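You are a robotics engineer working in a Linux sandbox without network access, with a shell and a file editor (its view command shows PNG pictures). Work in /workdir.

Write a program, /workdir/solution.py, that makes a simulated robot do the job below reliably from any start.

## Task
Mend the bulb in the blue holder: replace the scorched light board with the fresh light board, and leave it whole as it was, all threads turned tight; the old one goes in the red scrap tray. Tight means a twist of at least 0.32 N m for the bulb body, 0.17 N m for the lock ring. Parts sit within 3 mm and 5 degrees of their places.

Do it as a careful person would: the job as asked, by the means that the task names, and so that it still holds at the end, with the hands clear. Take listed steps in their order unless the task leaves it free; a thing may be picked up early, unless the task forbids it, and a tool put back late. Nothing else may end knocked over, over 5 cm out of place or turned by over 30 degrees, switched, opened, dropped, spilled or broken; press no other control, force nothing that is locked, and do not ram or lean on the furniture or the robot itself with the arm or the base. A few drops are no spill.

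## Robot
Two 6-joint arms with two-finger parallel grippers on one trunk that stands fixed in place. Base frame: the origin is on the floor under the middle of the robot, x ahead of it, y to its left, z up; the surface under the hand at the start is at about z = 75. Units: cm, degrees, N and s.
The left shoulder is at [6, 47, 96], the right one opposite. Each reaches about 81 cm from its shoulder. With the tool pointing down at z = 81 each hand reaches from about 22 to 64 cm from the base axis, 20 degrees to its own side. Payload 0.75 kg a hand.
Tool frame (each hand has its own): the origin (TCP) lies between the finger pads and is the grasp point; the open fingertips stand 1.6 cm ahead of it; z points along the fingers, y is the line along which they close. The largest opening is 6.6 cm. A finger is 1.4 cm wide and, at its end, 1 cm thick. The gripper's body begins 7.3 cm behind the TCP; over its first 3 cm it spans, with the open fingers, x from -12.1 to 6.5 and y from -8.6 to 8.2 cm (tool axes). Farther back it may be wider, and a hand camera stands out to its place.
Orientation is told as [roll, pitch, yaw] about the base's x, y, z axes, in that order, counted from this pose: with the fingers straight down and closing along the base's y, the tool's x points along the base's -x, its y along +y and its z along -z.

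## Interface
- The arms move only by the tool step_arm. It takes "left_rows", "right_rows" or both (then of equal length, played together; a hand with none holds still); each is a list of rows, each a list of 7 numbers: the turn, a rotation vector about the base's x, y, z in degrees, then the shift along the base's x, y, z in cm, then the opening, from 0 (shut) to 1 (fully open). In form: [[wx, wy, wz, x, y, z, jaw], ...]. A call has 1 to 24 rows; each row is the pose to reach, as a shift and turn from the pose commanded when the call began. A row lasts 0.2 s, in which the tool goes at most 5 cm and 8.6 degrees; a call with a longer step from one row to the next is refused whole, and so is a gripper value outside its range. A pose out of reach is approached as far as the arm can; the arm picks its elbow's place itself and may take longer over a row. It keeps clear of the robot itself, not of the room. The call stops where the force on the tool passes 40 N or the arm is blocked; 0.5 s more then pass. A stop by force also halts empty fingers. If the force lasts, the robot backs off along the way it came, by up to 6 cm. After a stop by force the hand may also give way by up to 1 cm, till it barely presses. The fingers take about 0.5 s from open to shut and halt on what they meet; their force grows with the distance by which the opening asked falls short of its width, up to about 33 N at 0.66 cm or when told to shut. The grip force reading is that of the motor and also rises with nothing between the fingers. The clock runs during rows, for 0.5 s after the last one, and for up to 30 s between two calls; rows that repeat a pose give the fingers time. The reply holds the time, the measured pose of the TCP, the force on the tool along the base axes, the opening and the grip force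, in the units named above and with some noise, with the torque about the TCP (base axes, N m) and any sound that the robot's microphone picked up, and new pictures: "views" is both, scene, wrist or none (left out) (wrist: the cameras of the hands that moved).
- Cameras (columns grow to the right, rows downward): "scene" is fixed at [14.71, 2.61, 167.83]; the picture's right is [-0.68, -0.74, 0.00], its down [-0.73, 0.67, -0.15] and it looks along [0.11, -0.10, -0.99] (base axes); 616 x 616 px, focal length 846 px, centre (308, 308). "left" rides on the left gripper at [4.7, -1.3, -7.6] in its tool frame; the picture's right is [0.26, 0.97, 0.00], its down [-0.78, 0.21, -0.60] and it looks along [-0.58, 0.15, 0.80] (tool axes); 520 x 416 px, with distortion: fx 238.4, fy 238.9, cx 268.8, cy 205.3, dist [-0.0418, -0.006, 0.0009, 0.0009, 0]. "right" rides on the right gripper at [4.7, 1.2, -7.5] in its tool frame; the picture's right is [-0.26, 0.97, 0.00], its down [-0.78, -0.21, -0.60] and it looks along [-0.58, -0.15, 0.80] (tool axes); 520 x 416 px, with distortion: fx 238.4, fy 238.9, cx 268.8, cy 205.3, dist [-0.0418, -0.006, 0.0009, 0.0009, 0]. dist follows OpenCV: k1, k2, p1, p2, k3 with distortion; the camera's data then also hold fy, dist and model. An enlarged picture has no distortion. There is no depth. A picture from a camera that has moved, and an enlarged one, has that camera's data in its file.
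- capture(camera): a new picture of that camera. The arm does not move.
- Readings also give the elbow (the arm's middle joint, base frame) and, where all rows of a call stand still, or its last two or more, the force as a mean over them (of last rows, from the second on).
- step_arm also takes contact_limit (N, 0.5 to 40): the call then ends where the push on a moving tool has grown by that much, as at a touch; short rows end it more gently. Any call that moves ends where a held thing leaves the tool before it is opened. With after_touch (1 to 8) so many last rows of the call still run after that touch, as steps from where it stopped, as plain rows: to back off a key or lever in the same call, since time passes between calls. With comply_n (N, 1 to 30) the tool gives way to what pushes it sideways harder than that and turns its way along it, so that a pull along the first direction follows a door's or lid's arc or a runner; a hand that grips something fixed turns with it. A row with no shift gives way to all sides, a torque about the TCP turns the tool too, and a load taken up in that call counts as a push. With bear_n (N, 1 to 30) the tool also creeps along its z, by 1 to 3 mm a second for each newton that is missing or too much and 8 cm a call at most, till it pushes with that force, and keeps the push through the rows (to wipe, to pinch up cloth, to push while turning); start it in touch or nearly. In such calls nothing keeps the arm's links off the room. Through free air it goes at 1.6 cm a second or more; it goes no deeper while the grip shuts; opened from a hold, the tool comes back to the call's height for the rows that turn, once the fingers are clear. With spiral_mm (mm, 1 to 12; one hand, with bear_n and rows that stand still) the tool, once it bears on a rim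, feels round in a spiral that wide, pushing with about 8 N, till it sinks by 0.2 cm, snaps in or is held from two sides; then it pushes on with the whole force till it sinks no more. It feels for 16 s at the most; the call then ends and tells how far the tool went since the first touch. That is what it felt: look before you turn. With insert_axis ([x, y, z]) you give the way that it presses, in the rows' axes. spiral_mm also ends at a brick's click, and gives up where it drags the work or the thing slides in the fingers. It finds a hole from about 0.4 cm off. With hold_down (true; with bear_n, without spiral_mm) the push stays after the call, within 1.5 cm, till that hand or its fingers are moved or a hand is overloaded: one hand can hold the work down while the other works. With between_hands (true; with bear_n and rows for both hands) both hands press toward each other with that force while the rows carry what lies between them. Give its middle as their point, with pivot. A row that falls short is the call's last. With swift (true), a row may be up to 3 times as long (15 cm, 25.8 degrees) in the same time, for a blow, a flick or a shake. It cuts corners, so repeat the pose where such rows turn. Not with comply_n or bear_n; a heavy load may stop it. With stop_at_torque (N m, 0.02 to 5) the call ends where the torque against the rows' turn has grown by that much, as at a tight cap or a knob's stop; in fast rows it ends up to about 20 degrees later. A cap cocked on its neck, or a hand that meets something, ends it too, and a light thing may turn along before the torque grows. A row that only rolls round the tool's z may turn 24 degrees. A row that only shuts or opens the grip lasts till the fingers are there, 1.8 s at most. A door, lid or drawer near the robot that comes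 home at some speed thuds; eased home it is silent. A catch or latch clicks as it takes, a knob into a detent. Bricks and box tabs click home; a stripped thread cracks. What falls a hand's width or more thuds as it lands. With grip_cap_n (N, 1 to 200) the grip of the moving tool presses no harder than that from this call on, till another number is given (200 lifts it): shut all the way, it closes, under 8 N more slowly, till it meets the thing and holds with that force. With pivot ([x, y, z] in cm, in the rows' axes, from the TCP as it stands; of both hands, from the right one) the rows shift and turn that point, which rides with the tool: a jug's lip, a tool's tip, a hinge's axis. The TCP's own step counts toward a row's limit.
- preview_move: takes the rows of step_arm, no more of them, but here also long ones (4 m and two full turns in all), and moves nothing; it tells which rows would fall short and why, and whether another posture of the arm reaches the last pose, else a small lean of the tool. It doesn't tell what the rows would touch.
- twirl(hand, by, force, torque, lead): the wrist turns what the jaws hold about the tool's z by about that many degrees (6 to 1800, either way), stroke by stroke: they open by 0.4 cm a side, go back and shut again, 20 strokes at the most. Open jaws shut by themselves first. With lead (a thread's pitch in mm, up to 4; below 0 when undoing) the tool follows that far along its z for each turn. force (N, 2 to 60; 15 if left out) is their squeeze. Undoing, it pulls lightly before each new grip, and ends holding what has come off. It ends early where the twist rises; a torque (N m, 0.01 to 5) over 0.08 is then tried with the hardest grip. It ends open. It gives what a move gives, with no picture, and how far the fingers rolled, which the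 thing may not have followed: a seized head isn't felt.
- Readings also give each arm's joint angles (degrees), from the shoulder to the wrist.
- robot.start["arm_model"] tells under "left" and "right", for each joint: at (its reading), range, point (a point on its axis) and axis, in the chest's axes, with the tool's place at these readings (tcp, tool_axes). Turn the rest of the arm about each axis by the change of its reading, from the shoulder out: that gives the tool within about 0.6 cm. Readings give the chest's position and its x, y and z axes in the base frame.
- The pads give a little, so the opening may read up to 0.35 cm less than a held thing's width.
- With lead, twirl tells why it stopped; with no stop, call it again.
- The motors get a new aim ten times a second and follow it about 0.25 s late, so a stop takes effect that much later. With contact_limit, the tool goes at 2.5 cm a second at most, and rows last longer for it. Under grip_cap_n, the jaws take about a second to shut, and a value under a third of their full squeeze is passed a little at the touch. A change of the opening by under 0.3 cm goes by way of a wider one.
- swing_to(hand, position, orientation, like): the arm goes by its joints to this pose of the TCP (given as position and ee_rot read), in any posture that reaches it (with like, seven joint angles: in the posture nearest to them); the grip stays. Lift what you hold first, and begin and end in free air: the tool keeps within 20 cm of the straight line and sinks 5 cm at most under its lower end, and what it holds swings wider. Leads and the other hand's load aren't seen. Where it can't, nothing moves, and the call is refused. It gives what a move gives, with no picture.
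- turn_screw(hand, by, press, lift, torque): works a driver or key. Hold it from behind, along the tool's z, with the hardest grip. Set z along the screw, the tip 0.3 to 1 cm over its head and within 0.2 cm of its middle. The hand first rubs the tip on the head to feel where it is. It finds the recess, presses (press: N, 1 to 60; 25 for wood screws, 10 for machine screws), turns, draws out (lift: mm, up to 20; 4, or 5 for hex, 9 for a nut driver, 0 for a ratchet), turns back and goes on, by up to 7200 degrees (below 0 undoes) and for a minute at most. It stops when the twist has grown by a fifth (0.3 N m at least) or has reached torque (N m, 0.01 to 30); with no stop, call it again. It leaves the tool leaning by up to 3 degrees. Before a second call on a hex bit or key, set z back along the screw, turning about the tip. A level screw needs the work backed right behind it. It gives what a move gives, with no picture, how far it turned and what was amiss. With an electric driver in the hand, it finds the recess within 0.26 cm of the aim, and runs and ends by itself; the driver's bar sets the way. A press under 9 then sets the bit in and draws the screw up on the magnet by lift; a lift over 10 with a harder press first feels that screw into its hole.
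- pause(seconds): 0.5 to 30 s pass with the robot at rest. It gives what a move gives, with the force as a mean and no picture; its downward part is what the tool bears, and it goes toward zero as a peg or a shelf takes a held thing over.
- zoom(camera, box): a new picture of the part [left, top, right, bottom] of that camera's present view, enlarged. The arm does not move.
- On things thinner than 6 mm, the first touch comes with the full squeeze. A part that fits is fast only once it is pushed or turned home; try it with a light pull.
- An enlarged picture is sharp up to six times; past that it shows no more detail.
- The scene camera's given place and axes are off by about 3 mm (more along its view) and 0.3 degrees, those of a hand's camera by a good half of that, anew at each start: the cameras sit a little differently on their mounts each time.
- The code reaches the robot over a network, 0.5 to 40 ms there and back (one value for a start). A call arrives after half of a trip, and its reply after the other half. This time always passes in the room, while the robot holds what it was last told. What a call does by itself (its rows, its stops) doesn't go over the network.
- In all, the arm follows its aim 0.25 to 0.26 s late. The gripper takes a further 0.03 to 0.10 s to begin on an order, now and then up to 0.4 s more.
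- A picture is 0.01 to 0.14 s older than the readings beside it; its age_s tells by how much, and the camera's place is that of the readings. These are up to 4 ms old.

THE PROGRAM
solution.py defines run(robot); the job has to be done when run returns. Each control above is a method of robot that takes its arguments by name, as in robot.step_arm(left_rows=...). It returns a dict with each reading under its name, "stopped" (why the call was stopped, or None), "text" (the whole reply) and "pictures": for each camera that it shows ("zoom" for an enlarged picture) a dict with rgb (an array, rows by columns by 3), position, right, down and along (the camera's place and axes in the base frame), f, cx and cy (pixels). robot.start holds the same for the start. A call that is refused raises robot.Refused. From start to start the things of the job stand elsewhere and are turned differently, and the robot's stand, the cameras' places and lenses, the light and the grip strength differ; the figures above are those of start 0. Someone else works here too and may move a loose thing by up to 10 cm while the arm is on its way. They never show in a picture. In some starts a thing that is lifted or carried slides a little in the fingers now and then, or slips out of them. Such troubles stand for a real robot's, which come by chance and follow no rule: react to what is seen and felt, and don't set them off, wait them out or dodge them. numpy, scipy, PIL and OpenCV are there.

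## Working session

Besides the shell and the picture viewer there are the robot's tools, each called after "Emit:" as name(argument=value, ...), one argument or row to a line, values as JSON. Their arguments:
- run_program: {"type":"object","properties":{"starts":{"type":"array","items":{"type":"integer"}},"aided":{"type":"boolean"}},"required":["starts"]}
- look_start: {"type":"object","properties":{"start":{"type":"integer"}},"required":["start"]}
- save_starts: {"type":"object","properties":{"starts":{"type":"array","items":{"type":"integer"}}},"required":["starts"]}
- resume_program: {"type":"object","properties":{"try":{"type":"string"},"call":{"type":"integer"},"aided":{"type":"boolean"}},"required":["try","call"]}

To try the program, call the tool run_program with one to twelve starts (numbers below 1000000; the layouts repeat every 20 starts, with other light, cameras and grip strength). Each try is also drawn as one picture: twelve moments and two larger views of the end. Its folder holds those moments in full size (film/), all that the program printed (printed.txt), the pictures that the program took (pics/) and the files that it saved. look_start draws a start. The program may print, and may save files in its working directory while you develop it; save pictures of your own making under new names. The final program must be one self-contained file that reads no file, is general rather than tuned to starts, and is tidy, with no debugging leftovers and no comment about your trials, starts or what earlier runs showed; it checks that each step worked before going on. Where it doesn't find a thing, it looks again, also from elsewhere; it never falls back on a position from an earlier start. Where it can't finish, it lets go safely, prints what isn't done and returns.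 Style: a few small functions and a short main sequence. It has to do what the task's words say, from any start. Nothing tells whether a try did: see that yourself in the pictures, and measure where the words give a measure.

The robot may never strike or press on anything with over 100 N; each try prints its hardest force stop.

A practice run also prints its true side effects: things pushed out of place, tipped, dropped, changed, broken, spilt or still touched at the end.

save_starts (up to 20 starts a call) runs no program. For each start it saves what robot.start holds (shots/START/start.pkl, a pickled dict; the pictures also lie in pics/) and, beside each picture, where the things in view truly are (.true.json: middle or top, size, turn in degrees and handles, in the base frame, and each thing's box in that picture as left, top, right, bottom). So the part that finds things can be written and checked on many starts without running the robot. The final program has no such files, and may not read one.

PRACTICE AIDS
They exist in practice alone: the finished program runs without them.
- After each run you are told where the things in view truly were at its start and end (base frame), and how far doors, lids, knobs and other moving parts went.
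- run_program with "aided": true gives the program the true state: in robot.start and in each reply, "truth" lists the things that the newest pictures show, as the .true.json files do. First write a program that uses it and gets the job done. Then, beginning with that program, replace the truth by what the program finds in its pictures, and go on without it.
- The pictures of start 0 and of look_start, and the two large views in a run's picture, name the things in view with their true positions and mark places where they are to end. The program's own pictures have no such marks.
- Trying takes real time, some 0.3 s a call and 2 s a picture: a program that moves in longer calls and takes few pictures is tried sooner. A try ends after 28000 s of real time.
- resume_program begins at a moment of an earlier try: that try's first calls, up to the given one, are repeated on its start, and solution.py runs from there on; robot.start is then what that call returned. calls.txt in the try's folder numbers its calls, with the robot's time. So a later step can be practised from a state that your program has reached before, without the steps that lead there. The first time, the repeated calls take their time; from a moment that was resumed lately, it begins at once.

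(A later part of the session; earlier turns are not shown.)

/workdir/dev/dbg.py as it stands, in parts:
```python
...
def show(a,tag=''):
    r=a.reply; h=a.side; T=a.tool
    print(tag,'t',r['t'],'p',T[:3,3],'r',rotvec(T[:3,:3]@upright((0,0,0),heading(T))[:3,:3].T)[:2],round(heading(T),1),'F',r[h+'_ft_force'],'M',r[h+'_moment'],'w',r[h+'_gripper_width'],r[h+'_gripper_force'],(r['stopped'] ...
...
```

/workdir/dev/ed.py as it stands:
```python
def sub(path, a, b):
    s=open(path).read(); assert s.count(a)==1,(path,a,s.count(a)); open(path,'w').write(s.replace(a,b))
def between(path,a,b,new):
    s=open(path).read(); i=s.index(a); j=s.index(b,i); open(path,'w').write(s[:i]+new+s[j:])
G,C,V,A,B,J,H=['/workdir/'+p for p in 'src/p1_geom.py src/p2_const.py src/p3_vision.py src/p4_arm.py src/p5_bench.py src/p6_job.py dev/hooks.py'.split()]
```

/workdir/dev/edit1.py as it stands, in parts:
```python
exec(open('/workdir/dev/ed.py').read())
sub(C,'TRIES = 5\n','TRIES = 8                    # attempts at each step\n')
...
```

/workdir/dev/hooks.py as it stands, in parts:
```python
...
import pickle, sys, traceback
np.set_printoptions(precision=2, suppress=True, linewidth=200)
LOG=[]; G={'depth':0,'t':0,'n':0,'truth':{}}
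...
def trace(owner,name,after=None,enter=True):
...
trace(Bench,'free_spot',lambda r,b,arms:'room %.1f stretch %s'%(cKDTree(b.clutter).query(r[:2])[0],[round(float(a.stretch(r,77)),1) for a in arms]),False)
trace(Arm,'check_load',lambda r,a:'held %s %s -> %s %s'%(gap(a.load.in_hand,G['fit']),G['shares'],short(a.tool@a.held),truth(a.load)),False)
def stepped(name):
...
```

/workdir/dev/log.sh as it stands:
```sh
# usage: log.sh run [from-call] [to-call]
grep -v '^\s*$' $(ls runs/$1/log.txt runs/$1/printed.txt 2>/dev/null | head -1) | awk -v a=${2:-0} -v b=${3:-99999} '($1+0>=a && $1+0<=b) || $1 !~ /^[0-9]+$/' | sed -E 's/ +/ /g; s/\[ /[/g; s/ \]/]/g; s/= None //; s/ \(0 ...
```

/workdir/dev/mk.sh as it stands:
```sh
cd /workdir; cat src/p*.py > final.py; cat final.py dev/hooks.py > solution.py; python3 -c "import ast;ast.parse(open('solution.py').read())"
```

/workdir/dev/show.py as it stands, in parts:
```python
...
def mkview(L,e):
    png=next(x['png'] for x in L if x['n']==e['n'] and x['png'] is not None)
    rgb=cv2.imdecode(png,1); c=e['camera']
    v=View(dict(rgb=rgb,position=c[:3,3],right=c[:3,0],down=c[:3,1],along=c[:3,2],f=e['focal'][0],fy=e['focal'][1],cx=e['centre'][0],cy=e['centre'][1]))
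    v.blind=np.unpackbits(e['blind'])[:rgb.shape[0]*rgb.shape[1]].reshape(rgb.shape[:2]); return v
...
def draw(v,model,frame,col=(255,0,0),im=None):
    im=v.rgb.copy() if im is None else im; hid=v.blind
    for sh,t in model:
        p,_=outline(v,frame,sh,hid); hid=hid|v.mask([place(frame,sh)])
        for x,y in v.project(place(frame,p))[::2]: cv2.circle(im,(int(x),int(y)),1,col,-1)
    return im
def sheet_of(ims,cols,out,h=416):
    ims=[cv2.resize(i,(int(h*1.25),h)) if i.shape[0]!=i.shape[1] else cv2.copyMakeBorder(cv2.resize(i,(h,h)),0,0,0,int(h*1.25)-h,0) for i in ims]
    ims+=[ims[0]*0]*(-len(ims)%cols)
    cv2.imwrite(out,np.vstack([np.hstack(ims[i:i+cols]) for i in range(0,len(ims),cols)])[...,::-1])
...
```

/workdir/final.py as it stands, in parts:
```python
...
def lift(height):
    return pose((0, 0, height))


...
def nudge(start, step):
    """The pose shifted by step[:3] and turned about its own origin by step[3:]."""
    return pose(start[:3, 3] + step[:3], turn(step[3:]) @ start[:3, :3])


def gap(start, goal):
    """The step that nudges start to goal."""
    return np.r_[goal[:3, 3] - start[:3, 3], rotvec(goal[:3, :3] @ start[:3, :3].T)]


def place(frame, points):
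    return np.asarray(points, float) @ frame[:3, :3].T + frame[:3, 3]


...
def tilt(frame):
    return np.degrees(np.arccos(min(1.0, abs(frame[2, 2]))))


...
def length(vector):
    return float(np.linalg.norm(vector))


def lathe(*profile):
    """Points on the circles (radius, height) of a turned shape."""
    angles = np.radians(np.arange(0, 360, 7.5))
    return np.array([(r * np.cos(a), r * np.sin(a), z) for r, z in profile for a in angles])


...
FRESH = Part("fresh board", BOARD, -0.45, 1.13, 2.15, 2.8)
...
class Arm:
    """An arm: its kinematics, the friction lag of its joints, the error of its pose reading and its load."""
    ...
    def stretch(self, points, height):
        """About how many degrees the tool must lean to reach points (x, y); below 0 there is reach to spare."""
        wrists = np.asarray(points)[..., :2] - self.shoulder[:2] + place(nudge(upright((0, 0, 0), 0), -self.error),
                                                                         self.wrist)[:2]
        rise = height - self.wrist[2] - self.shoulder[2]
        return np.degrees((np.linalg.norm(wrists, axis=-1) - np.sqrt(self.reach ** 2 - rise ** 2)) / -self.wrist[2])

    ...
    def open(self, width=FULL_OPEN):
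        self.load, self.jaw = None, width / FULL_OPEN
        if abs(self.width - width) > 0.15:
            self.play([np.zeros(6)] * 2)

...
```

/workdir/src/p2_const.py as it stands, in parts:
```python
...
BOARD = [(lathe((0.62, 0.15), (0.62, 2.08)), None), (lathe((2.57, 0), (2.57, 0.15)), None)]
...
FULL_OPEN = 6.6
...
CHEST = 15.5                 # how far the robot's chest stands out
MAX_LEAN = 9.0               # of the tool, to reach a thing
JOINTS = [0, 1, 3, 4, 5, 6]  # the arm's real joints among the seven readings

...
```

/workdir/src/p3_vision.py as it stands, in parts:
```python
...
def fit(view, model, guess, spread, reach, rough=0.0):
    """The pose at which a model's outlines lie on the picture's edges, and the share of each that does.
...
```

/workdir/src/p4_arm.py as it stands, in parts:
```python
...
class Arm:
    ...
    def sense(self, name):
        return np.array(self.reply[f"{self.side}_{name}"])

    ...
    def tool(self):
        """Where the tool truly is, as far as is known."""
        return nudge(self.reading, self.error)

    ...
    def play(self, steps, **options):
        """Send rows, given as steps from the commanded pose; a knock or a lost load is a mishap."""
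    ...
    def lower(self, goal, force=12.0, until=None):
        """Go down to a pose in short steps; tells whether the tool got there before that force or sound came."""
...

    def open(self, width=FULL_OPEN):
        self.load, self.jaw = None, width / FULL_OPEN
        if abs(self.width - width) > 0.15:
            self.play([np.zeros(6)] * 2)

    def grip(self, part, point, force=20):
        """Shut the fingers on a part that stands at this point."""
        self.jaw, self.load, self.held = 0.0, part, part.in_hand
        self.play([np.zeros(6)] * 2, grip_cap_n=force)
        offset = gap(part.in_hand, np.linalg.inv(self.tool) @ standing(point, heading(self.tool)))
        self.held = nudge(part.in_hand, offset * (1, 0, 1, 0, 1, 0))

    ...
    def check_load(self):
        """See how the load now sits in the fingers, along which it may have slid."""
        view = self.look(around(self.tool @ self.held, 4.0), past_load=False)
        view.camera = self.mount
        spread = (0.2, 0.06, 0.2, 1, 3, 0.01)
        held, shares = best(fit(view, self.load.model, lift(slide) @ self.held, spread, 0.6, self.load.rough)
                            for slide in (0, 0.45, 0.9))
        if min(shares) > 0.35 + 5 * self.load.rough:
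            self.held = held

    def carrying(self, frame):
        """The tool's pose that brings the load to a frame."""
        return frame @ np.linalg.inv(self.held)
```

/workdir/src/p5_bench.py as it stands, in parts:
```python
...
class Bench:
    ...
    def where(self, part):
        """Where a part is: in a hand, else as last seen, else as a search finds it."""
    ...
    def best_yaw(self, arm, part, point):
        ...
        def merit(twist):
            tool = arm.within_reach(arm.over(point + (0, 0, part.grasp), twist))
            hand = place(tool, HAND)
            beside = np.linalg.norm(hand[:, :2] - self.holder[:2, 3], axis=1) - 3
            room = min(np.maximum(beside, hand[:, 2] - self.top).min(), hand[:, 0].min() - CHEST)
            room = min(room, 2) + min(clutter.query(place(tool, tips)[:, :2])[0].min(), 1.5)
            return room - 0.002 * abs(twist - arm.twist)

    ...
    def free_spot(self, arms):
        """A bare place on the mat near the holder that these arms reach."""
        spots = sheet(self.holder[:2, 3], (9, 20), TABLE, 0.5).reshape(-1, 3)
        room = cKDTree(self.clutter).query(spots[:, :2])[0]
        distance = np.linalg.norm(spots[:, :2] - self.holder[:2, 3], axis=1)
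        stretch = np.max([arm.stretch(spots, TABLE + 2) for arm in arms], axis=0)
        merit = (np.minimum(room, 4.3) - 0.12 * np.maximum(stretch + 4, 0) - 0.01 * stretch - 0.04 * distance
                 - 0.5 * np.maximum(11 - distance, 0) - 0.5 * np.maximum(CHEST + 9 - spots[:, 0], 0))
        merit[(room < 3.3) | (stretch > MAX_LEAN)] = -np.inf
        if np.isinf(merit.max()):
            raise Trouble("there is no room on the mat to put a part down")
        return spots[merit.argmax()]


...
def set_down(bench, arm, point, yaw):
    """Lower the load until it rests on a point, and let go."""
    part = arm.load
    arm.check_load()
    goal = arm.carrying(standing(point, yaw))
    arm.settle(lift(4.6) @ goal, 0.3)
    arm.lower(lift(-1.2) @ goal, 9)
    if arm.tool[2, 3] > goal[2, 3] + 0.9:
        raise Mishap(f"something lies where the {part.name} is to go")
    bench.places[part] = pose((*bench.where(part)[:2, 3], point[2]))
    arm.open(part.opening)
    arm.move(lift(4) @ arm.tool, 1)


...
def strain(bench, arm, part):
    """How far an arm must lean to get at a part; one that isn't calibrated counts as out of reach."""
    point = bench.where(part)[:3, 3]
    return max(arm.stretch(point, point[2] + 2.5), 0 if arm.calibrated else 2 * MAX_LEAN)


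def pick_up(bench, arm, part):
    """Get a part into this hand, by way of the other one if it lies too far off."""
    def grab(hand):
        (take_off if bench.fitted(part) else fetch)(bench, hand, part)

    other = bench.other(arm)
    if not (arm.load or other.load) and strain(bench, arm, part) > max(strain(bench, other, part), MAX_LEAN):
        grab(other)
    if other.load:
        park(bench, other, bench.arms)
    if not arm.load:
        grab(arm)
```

View /workdir/runs/032_start11/film.png

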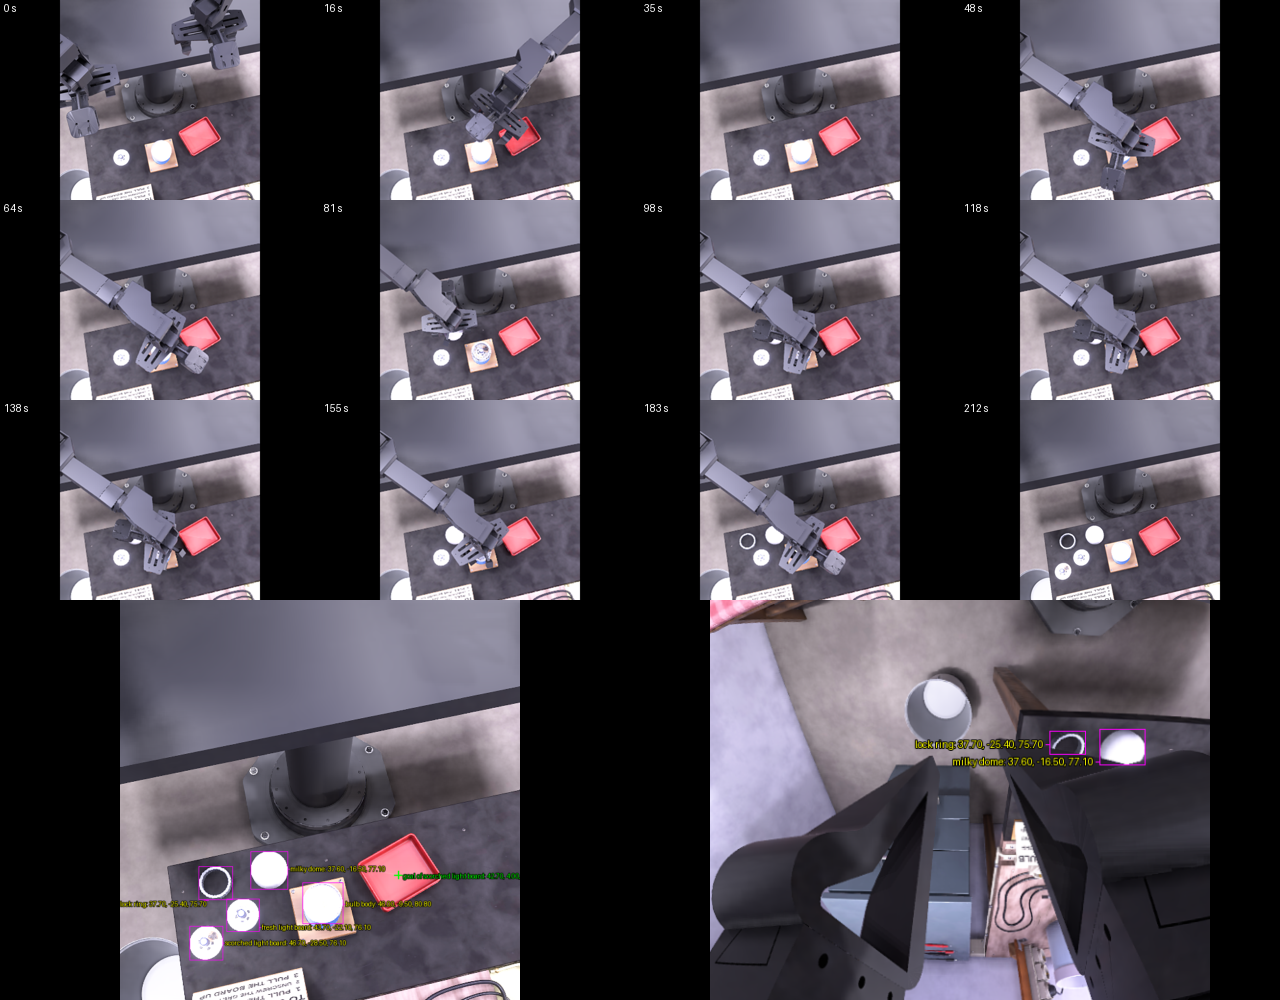

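```bash
cd /workdir; cat > dev/reach.py <<'EOF'
import pickle,json,glob
exec(open('/workdir/final.py').read())
class R: pass
for s in range(20):
    r=R(); r.start=pickle.load(open(f'shots/{s}/start.pkl','rb'))
    arms=[Arm(r,'left'),Arm(r,'right')]
    T={}
    for f in glob.glob(f'shots/{s}/**/*.true.json',recursive=True):
        j=json.load(open(f))
        for t in (j if isinstance(j,list) else j.get('things',j.get('truth'))):
            if 'centre' in t: T[t['name']]=np.array(t['centre'])
    h=T.get('milky dome',T.get('bulb body')); f=T.get('fresh light board'); t=T.get('red scrap tray')
    g=lambda p,z:None if p is None else [int(a.stretch(p[:2],z)) for a in arms]
    print(s,'holder',g(h,88.4),'fresh',g(f,77.5),'tray',g(t,77.5))
print(arms[0].wrist,arms[0].reach,arms[0].shoulder)
EOF
python3 dev/reach.py; W=210 sh dev/log.sh 032_start18 270 330 | grep -v locate | cut -c1-200;  W=210 sh dev/log.sh 032_start2 140 165 | cut -c1-200; W=210 sh dev/log.sh 032_start2 270 290 | cut -c1-200
```

```text
0 holder [3, -17] fresh [31, -57] tray [-30, 21]
1 holder [-8, -6] fresh [2, -43] tray [-45, 15]
2 holder [0, 2] fresh [-42, 20] tray [-17, 48]
3 holder [-3, -25] fresh [21, -48] tray [-35, 13]
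4 holder [-8, -5] fresh [15, -37] tray [-56, 21]
5 holder [3, -17] fresh [26, -45] tray [-45, 24]
6 holder [19, 0] fresh [53, -34] tray [-22, 29]
7 holder [19, 0] fresh [50, -28] tray [-25, 29]
8 holder [16, -29] fresh [24, -15] tray [-16, -3]
9 holder [-8, -5] fresh [19, -50] tray [-33, 39]
10 holder [-2, -25] fresh [18, -59] tray [-48, 5]
11 holder [31, -9] fresh [54, -41] tray [-8, 9]
12 holder [10, -37] fresh [39, -71] tray [-15, 0]
13 holder [-3, -25] fresh [33, -73] tray [-46, 3]
14 holder [10, -37] fresh [39, -88] tray [-22, -3]
15 holder [-8, -5] fresh [13, -35] tray [-35, 39]
16 holder [23, -19] fresh [49, -42] tray [-13, 8]
17 holder [-2, -25] fresh [32, -61] tray [-29, 14]
18 holder [-11, 13] fresh [23, -34] tray [-60, 50]
19 holder [-20, 6] fresh [-48, 2] tray [-64, 46]
[-6.46966593e-03 -4.11906440e-03 -1.99718512e+01] 59.58507604660183 [ 6.0094 47.0288 96.    ]
272 291 < check_load left held [-0.15 0.07 0.1 0.5 8.79 -0.] [0.65 0.85] -> [40.89 5.61 87.62] t9.1 TRUE [41.3 6. 87.82] t1 y45.0
273 291 < realign left [0.03 -0.03 0.05] [1. 0.98]
276 293 < check_load left held [-0.12 0.06 0.11 0.39 11.02 -0.02] [0.5 0.86] -> [40.38 5.08 86.74] t2.6 TRUE [40.7 5.5 87.02] t8 y44.0
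277 293 < realign left [0.07 -0.04 -0.12] [0.8 0.94]
292 305 lower [[40.17 5.46 85.65] t11.0 18 snap] False 13 6.08:10 6.07:9 6.06:12 6.05:14 6.01:14 5.99:16 5.87:19 | tool [40.5 5.25 85.87] t11.9 tw-3 F[-1.2 2.4 18.6] Mz0.01 w1.15 TRUE [41.1 5.3 84.22]
293 306 MISHAP the fresh board doesn't snap home
293 306 > recover 
295 309 > press_in fresh board
295 309 > search fresh board
309 320 < realign left [-0.07 0.04 0.02] [1. 0.98]
310 320 < on_bulb fresh board = [40.55 5.07 84.08] t0.3 fit [-0.03 -0.01 0.13 0.1 0.3 0.] [0.91 0.99] TRUE [41. 5.5 84.12] t0 y47.0
310 320 < search = [40.55 5.07 84.08] t0.3 
310 320 > take_off left fresh board
314 324 < realign left [0.01 0.04 0.03] [1. 0.99]
319 328 lower [[40.58 5.08 86.15] t0.0 10] True 5 7.63:2 7.21:3 6.87:3 6.48:1 6.22:0 | tool [40.43 5.2 86.22] t0.6 tw-2 F[-4.8 6. 0.1] Mz0.04 w2.83 
321 330 < take_hold left tool [40.57 5.03 85.97] t0.4 tw-2 F[1.8 -1.3 2.] Mz0.04 w1.15 TRUE [41. 5.4 84.12] t0 y47.0
324 332 pull [25] True 3 6.26:-4 6.49:-4 6.69:-4 | tool [40.58 4.94 86.69] t0.3 tw-2 F[-0.1 -0.2 -4.] Mz-0.01 w1.15 TRUE [41.1 5.4 84.82] t0 y47.0
327 334 < check_load left held [-0.01 0.07 -0.04 0.33 7.07 -0.] [0.55 0.85] -> [40.5 5.1 88.15] t7.3 TRUE [40.9 5.5 88.42] t0 y47.0
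328 334 < realign left [-0.02 -0.05 -0.] [1. 0.98]
330 336 < check_load left held [0.02 0.06 -0. 0.42 10.22 -0.] [0.61 0.81] -> [40.59 4.94 86.72] t3.2 TRUE [40.9 5.4 87.02] t7 y47.0
140 145 grip moved [0.1 -0.01 -0.17 0.03 0.22 -0.1]
140 145 < take_hold left tool [40.9 0.32 86.35] t0.1 tw-158 F[4. -4.4 4.] Mz0.04 w5.06 TRUE [41. 0.5 84.3] t0 y-131.0
142 146 pull [4] False 2 6.35:1 6.36:-5 | tool [40.9 0.3 86.36] t0.1 tw-158 F[-7.4 9.7 -5.4] Mz0.05 w5.06 TRUE [41. 0.5 84.3] t0 y-132.0
144 153 roll -300 tool [40.87 0.27 86.51] t0.4 tw162 F[6.4 -9.4 5.2] Mz-0.05 w5.05 TRUE [41. 0.5 84.4] t0 y-173.0 (0) 
147 155 pull [9] False 3 6.52:3 6.53:-9 6.53:-10 | tool [40.87 0.26 86.53] t0.4 tw162 F[-6.2 6.5 -10.] Mz-0.02 w5.05 TRUE [41. 0.5 84.4] t0 y-173.0
148 156 open moved [0.03 0.03 0.28 0.09 0.03 0.2]
154 163 < realign left [0.03 -0.01 0.03] [1. 1.]
159 167 lower [[40.83 0.38 86.5] t0.0 10] True 5 7.78:2 7.41:1 7.10:2 6.88:2 6.53:1 | tool [40.85 0.43 86.53] t1.1 tw-158 F[-3.7 6.3 1.1] Mz-0.02 w6.61 
160 169 < take_hold left tool [40.85 0.39 86.52] t1.2 tw-157 F[1.7 -1.6 5.7] Mz0.03 w5.04 TRUE [41. 0.5 84.4] t0 y-173.0
161 170 pull [4] False 1 6.53:-4 | tool [40.85 0.38 86.53] t1.1 tw-157 F[-8.1 12.4 -4.2] Mz0.01 w5.04 TRUE [41. 0.5 84.4] t0 y-173.0
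163 176 roll -300 tool [40.84 0.41 86.77] t1.0 tw162 F[0.8 -1.1 0.8] Mz0.00 w5.03 TRUE [41. 0.5 84.7] t1 y145.0 (0) 
271 272 < realign left [-0.04 0.01 0.04] [1. 0.98]
272 272 < on_bulb fresh board = [40.84 0.35 83.93] t0.2 fit [0.01 -0.03 -0.02 0.12 0.19 -0.] [0.98 0.89] TRUE [41. 0.5 83.92] t0 y132.0
272 272 > screw_on 
272 272 > fetch left lock ring
275 276 < locate lock ring = [31.86 19.34 75.03] t1.1 [0.88 0.95] TRUE [32.1 19.4 75.] t0 y141.0
277 278 < locate lock ring [30.77 18.74 75.17] t1.1 [0.17 0.09] TRUE [32.8 13.9 75.] t0 y138.0
277 278 MISHAP the lock ring isn't where it was
277 278 > recover 
278 279 > screw_on 
278 279 > search lock ring
283 283 < locate lock ring [32.12 6.53 75.04] t0.4 [0. 0.41] TRUE [33. 12.6 75.] t0 y138.0
284 283 < locate lock ring = [32.77 12.52 74.54] t0.3 [0.95 0.89] TRUE [33. 12.6 75.] t0 y138.0
284 283 < search = [32.77 12.52 74.54] t0.3 
284 283 > fetch left lock ring
288 290 < locate lock ring = [32.72 12.53 75.01] t0.5 [0.91 0.98] TRUE [33. 12.6 75.] t0 y138.0
290 291 < locate lock ring = [32.72 12.53 75.03] t0.8 [0.91 0.97] TRUE [33. 12.6 75.] t0 y138.0
```

```bash
cd /workdir; W=210 sh dev/log.sh 032_start18 200 380 | grep -E 'check_load|snap|on_bulb' | cut -c1-220; python3 dev/show.py 032_start18 272 276 327; python3 - <<'EOF'
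import pickle,numpy as np
np.set_printoptions(precision=2,suppress=True)
exec(open('/workdir/final.py').read())
L=pickle.load(open('/workdir/runs/032_start18/log.pkl','rb'))
for e in L:
    if e['n'] in (272,276,327): print(e['n'],gap(FRESH.in_hand,e['guess']),gap(FRESH.in_hand,e['fit']),np.array(e['shares']))
EOF
```

```text
200 212 < check_load left held [-0.17 0.02 0.02 0.22 -0.09 -0.] [1. 0.74] -> [36.33 23.02 84.33] t0.5 TRUE [36.8 23.6 84.22] t0 y-78.0
238 252 < check_load right held [-0.11 -0.03 0.02 0.06 0.56 -0.] [0.43 0.98] -> [31.97 -1.22 80.62] t1.0 TRUE [32.4 -0.8 80.62] t1 y-8.0
272 291 < check_load left held [-0.15 0.07 0.1 0.5 8.79 -0.] [0.65 0.85] -> [40.89 5.61 87.62] t9.1 TRUE [41.3 6. 87.82] t1 y45.0
276 293 < check_load left held [-0.12 0.06 0.11 0.39 11.02 -0.02] [0.5 0.86] -> [40.38 5.08 86.74] t2.6 TRUE [40.7 5.5 87.02] t8 y44.0
292 305 lower [[40.17 5.46 85.65] t11.0 18 snap] False 13 6.08:10 6.07:9 6.06:12 6.05:14 6.01:14 5.99:16 5.87:19 | tool [40.5 5.25 85.87] t11.9 tw-3 F[-1.2 2.4 18.6] Mz0.01 w1.15 TRUE [41.1 5.3 84.22] t7 y47.0
293 306 MISHAP the fresh board doesn't snap home
310 320 < on_bulb fresh board = [40.55 5.07 84.08] t0.3 fit [-0.03 -0.01 0.13 0.1 0.3 0.] [0.91 0.99] TRUE [41. 5.5 84.12] t0 y47.0
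327 334 < check_load left held [-0.01 0.07 -0.04 0.33 7.07 -0.] [0.55 0.85] -> [40.5 5.1 88.15] t7.3 TRUE [40.9 5.5 88.42] t0 y47.0
330 336 < check_load left held [0.02 0.06 -0. 0.42 10.22 -0.] [0.61 0.81] -> [40.59 4.94 86.72] t3.2 TRUE [40.9 5.4 87.02] t7 y47.0
346 348 HEARD snap
346 348 lower [[40.29 5.31 85.57] t10.2 18 snap] False 14 5.89:10 5.87:12 5.86:12 5.84:14 5.82:16 5.76:16 5.74:19 | tool [40.54 5.14 85.74] t11.4 tw-3 F[-4.4 4.8 19.2] Mz0.00 w1.15 TRUE [41. 5.4 84.02] t3 y49.0
352 354 < on_bulb fresh board = [40.58 5.06 83.93] t0.4 fit [0.01 -0.03 -0.02 0.16 0.38 -0.] [0.91 0.97] TRUE [41. 5.5 83.92] t0 y49.0
371 373 < check_load left held [0.03 0.02 -0.25 0.32 0.42 -0.] [0.9 0.96] -> [40.41 4.99 88.67] t0.8 TRUE [40.9 5.4 88.6] t1 y137.0
376 376 < check_load left held [0.04 0.01 -0.25 0.17 0.77 -0.] [0.91 0.97] -> [40.56 5.17 86.57] t0.2 TRUE [41. 5.6 86.5] t1 y137.0
272 [-0.31  0.   -0.11  0.   -0.15  0.  ] [-0.17  0.04 -0.14 -0.1   1.08  0.  ] [0.48 0.75]
272 [-0.31  0.    0.34  0.   -0.15  0.  ] [-0.18  0.05 -0.13  0.27  1.07 -0.  ] [0.55 0.81]
272 [-0.31  0.    0.79  0.   -0.15  0.  ] [-0.15  0.07  0.1   0.5   8.79 -0.  ] [0.65 0.85]
276 [-0.15  0.07  0.1   0.5   8.79 -0.  ] [-0.12  0.06  0.11  0.39 11.02 -0.02] [0.5  0.86]
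276 [-0.15  0.07  0.55  0.5   8.79 -0.  ] [-0.12  0.06  0.12  0.47 11.39 -0.01] [0.43 0.87]
276 [-0.15  0.07  1.    0.5   8.79 -0.  ] [-0.12  0.06  0.13  0.53 11.56 -0.01] [0.41 0.88]
327 [ 0.03  0.   -0.13  0.   -0.17  0.  ] [ 0.01  0.02 -0.31 -0.15  0.13  0.  ] [0.52 0.84]
327 [ 0.03  0.    0.32  0.   -0.17  0.  ] [ 0.01  0.02 -0.31 -0.18  0.14  0.  ] [0.52 0.84]
327 [ 0.03  0.    0.77  0.   -0.17  0.  ] [-0.01  0.07 -0.04  0.33  7.07 -0.  ] [0.55 0.85]
```

View /workdir/pics/show.png

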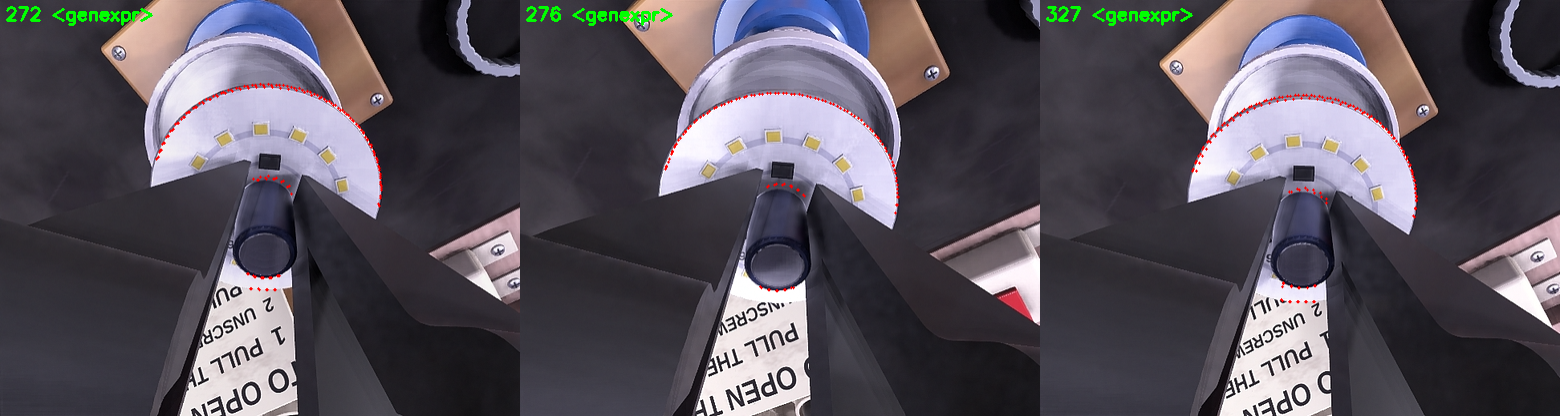

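```bash
cd /workdir; cat > dev/boardhand.py <<'EOF'
import sys,glob
exec(open('/workdir/dev/show.py').read().split("if __name__")[0])
np.set_printoptions(precision=2,suppress=True,linewidth=200)
B2=[(lathe((0.62,2.08)),None)]+BOARD
ims=[]
for run in sorted(glob.glob('/workdir/runs/028*/log.pkl')+glob.glob('/workdir/runs/03*/log.pkl')):
    L=pickle.load(open(run,'rb')); seen=set()
    for e in L:
        if e['model']!='fresh board' or e['n'] in seen or e['spread'][1]!=.06: continue
        seen.add(e['n']); v=mkview(L,e); o=[]
        g=e['guess'] if abs(gap(FRESH.in_hand,e['guess'])[4])<6 else nudge(FRESH.in_hand,gap(FRESH.in_hand,e['guess'])*(1,1,1,0,0,0))
        for m in (BOARD,B2):
            fs=[fit(v,m,lift(sl)@g,e['spread'],.6) for sl in (0,.45,.9)]
            o.append(' '.join('(%.1f %.0f|%s)'%(*gap(FRESH.in_hand,f)[[2,4]],' '.join('%.0f'%(100*x) for x in s)) for f,s in fs))
        if len(ims)<3 and 'start18' in run:
            im=draw(v,B2,fs[0][0]); im[v.blind>0]=im[v.blind>0]//2+(0,60,0); ims.append(im)
        if len(seen)%2: print(run.split('/')[-2][:3]+run.split('/')[-2][9:],e['n'],*o,sep=' || ')
sheet_of(ims,3,'pics/show.png')
EOF
python3 dev/boardhand.py | sed -E 's/ +/ /g'
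```

```text
02818 || 178 || (-0.1 1|48 88) (-0.0 0|59 86) (-0.1 1|59 79) || (-0.0 -0|83 38 81) (-0.0 -0|88 38 80) (0.6 5|41 40 69)
02818 || 255 || (-0.0 1|43 79) (-0.0 1|50 75) (0.2 8|62 80) || (-0.0 1|100 0 83) (-0.0 1|100 0 80) (0.2 8|94 33 81)
0282 || 173 || (0.5 2|48 100) (0.5 1|50 99) (0.5 1|54 99) || (0.5 1|76 42 99) (0.5 1|80 32 99) (0.5 1|85 32 97)
0282 || 211 || (0.1 2|57 75) (0.1 1|52 77) (1.4 -3|29 59) || (0.1 2|44 92 77) (0.1 2|44 92 77) (0.9 -3|28 25 49)
0286 || 187 || (0.8 2|82 98) (0.8 1|86 100) (0.8 1|86 99) || (0.8 1|100 77 98) (0.8 1|100 73 98) (1.1 -2|21 23 71)
0286 || 269 || (0.0 1|55 100) (0.1 -0|100 91) (0.1 -0|95 90) || (0.1 -0|88 92 91) (0.2 -0|88 92 90) (0.2 -0|94 92 91)
0302 || 168 || (-0.2 1|67 96) (-0.2 1|67 96) (0.2 9|52 82) || (-0.2 1|89 31 94) (-0.2 1|89 23 94) (0.3 7|41 42 71)
0302 || 210 || (-0.0 0|60 73) (-0.0 -0|60 69) (1.1 -2|29 45) || (0.0 -0|89 50 68) (-0.1 2|47 100 78) (1.1 -3|52 12 39)
0303 || 168 || (0.2 -0|64 91) (0.2 -0|59 92) (0.3 -0|59 92) || (0.1 2|29 100 94) (0.2 1|18 93 94) (0.3 0|88 36 92)
0303 || 209 || (-0.1 3|52 98) (-0.0 2|100 92) (0.3 9|61 72) || (-0.1 3|22 92 99) (-0.0 2|67 100 90) (0.5 7|78 20 61)
0306 || 226 || (0.2 1|52 99) (0.2 1|52 99) (0.4 6|58 87) || (0.2 1|79 21 99) (0.2 1|79 21 99) (0.5 4|68 43 66)
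0306 || 300 || (0.0 1|100 88) (-0.0 0|64 80) (0.4 7|73 66) || (-0.0 0|100 38 80) (-0.0 0|100 38 80) (0.5 6|59 54 69)
0308 || 164 || (-0.3 0|50 86) (-0.2 -1|43 90) (-0.2 -1|38 91) || (-0.3 0|72 18 87) (-0.3 0|72 17 87) (-0.3 -0|76 17 87)
0308 || 199 || (-0.0 2|58 99) (0.0 1|100 95) (0.0 1|100 95) || (0.0 1|90 100 95) (0.1 1|100 100 92) (0.1 1|100 100 91)
03211 || 188 || (-0.0 1|74 99) (-0.0 1|73 99) (0.0 1|68 98) || (-0.0 1|63 77 99) (-0.0 1|63 69 99) (0.1 3|100 0 84)
03218 || 200 || (-0.2 2|57 92) (-0.1 1|45 83) (0.0 -0|100 74) || (-0.1 -0|72 42 82) (-0.1 -0|83 42 81) (0.0 -1|94 92 77)
03218 || 272 || (-0.1 1|48 75) (-0.1 1|55 81) (0.1 9|65 85) || (-0.1 1|100 0 85) (-0.1 1|100 0 82) (0.3 5|47 58 61)
03218 || 327 || (-0.3 0|52 84) (-0.3 0|52 84) (-0.0 7|55 85) || (-0.3 0|100 17 86) (-0.3 0|94 17 74) (-0.0 8|94 33 84)
03219 || 196 || (-0.0 0|68 84) (-0.0 0|64 83) (0.0 0|62 83) || (-0.1 2|44 77 87) (-0.0 4|50 62 84) (0.1 -0|88 71 71)
03219 || 232 || (-0.1 0|52 82) (-0.1 0|55 78) (1.1 -3|38 40) || (-0.2 2|50 83 80) (-0.2 2|47 92 79) (1.1 -2|70 17 37)
0322 || 224 || (-0.2 -0|47 96) (-0.2 -0|58 96) (0.6 5|64 55) || (-0.2 -0|88 17 93) (-0.2 -0|88 8 93) (0.5 6|35 38 61)
0322 || 261 || (-0.1 -0|59 75) (0.4 -5|21 51) (0.7 -6|20 42) || (-0.1 -0|83 42 74) (0.6 -6|24 26 46) (0.7 -6|41 30 40)
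0326 || 201 || (-0.1 1|57 91) (-0.1 1|55 93) (0.5 7|25 61) || (-0.2 1|31 33 93) (-0.1 0|81 25 93) (0.1 8|88 42 85)
0326 || 276 || (-0.1 -0|57 80) (-0.0 0|95 91) (0.2 3|80 68) || (-0.1 -0|100 25 77) (-0.0 -0|94 92 88) (0.2 3|100 54 66)
0327 || 205 || (-0.1 1|55 82) (-0.1 1|55 81) (-0.0 0|33 78) || (-0.1 0|89 15 84) (-0.1 0|89 17 81) (0.0 -1|50 15 75)
0327 || 275 || (-0.1 -1|62 74) (-0.1 -1|62 61) (-0.0 -0|90 85) || (-0.1 -1|100 33 79) (-0.1 -1|100 33 78) (0.4 5|69 50 70)
```

View /workdir/pics/show.png

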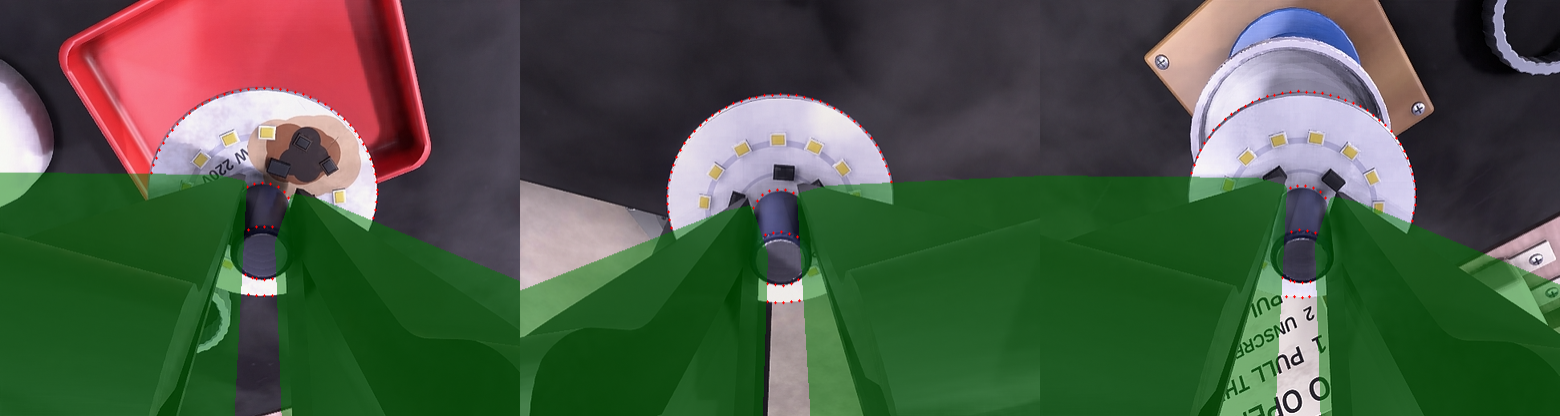

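```bash
cd /workdir; python3 - <<'EOF'
exec(open('/workdir/dev/ed.py').read())
between(A,"        spread = (0.2, 0.06, 0.2, 1, 3, 0.01)","    def carrying","""        fits = [fit(view, self.load.model, lift(slide) @ self.held, (0.2, 0.06, 0.2, 1, 3, 0.01), 0.6, self.load.rough)
                for slide in (0, 0.45, 0.9)]
        held, shares = max(fits, key=lambda found: found[1][-1] - 0.02 * length(gap(self.held, found[0])[3:]))
        if shares[-1] > 0.55:
            self.held = held

""")
between(A,"    def open(self","    def grip","""    def open(self, width=FULL_OPEN):
        \"\"\"Set the fingers' opening, first easing any push on the load so that the tool doesn't sink.\"\"\"
        gripping, self.load, push = self.load, None, self.sense("ft_force")[2]
        if gripping and push > 6:
            self.play([np.r_[0, 0, min((push - 3) / STIFFNESS, 0.8), 0, 0, 0]])
        self.jaw = width / FULL_OPEN
        if abs(self.width - width) > 0.15:
            self.play([np.zeros(6)] * 2)

""")
sub(C,"""MAX_LEAN = 9.0               # of the tool, to reach a thing
""","""STIFFNESS = 18.0             # of an arm, in N per cm
EASY_LEAN, MAX_LEAN = 9, 17  # of the tool, to reach a thing
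""")
sub(B,"""            room = min(room, 2) + min(clutter.query(place(tool, tips)[:, :2])[0].min(), 1.5)
            return room - 0.002 * abs(twist - arm.twist)""","""            ends = place(tool, tips)
            room = min(room, 2) + min(clutter.query(ends[:, :2])[0].min(), 1.5)
            return room - 0.5 * np.ptp(ends[:, 2]) - 0.002 * abs(twist - arm.twist)""")
sub(B,"max(strain(bench, other, part), MAX_LEAN)","max(strain(bench, other, part), EASY_LEAN)")
sub(B,"""    arm.lower(lift(-1.2) @ goal, 9)
    if arm.tool[2, 3] > goal[2, 3] + 0.9:""","""    arm.lower(lift(-0.8) @ goal, 7)
    if bench.where(part)[2, 3] > point[2] + 0.8 + 0.05 * tilt(bench.where(part)):""")
sub(B,"(room < 3.3) | (stretch > MAX_LEAN)","(room < 3.1) | (stretch > MAX_LEAN)")
sub(H,"trace(Arm,'check_load',lambda r,a:'held %s %s -> %s %s'%(gap(a.load.in_hand,G['fit']),G['shares'],","trace(Arm,'check_load',lambda r,a:'held %s %s -> %s %s'%(gap(a.load.in_hand,a.held),[round(e['shares'][-1],2) for e in LOG[-3:]],")
sub(H,"np.set_printoptions(precision=2, suppress=True, linewidth=200)","np.set_printoptions(precision=2, suppress=True, linewidth=200, legacy='1.25')")
EOF
grep -n "MAX_LEAN" src/*.py; sh dev/mk.sh; python3 -c "
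import numpy as np; np.set_printoptions(legacy='1.25'); print(np.__version__)"
```

```text
src/p2_const.py:60:EASY_LEAN, MAX_LEAN = 9, 17  # of the tool, to reach a thing
src/p5_bench.py:148:        merit[(room < 3.1) | (stretch > MAX_LEAN)] = -np.inf
src/p5_bench.py:279:    return max(arm.stretch(point, point[2] + 2.5), 0 if arm.calibrated else 2 * MAX_LEAN)
src/p6_job.py:37:    arm = min(bench.arms, key=lambda hand: (max(strain(bench, hand, TRAY), MAX_LEAN), not hand.load,
2.3.5
```

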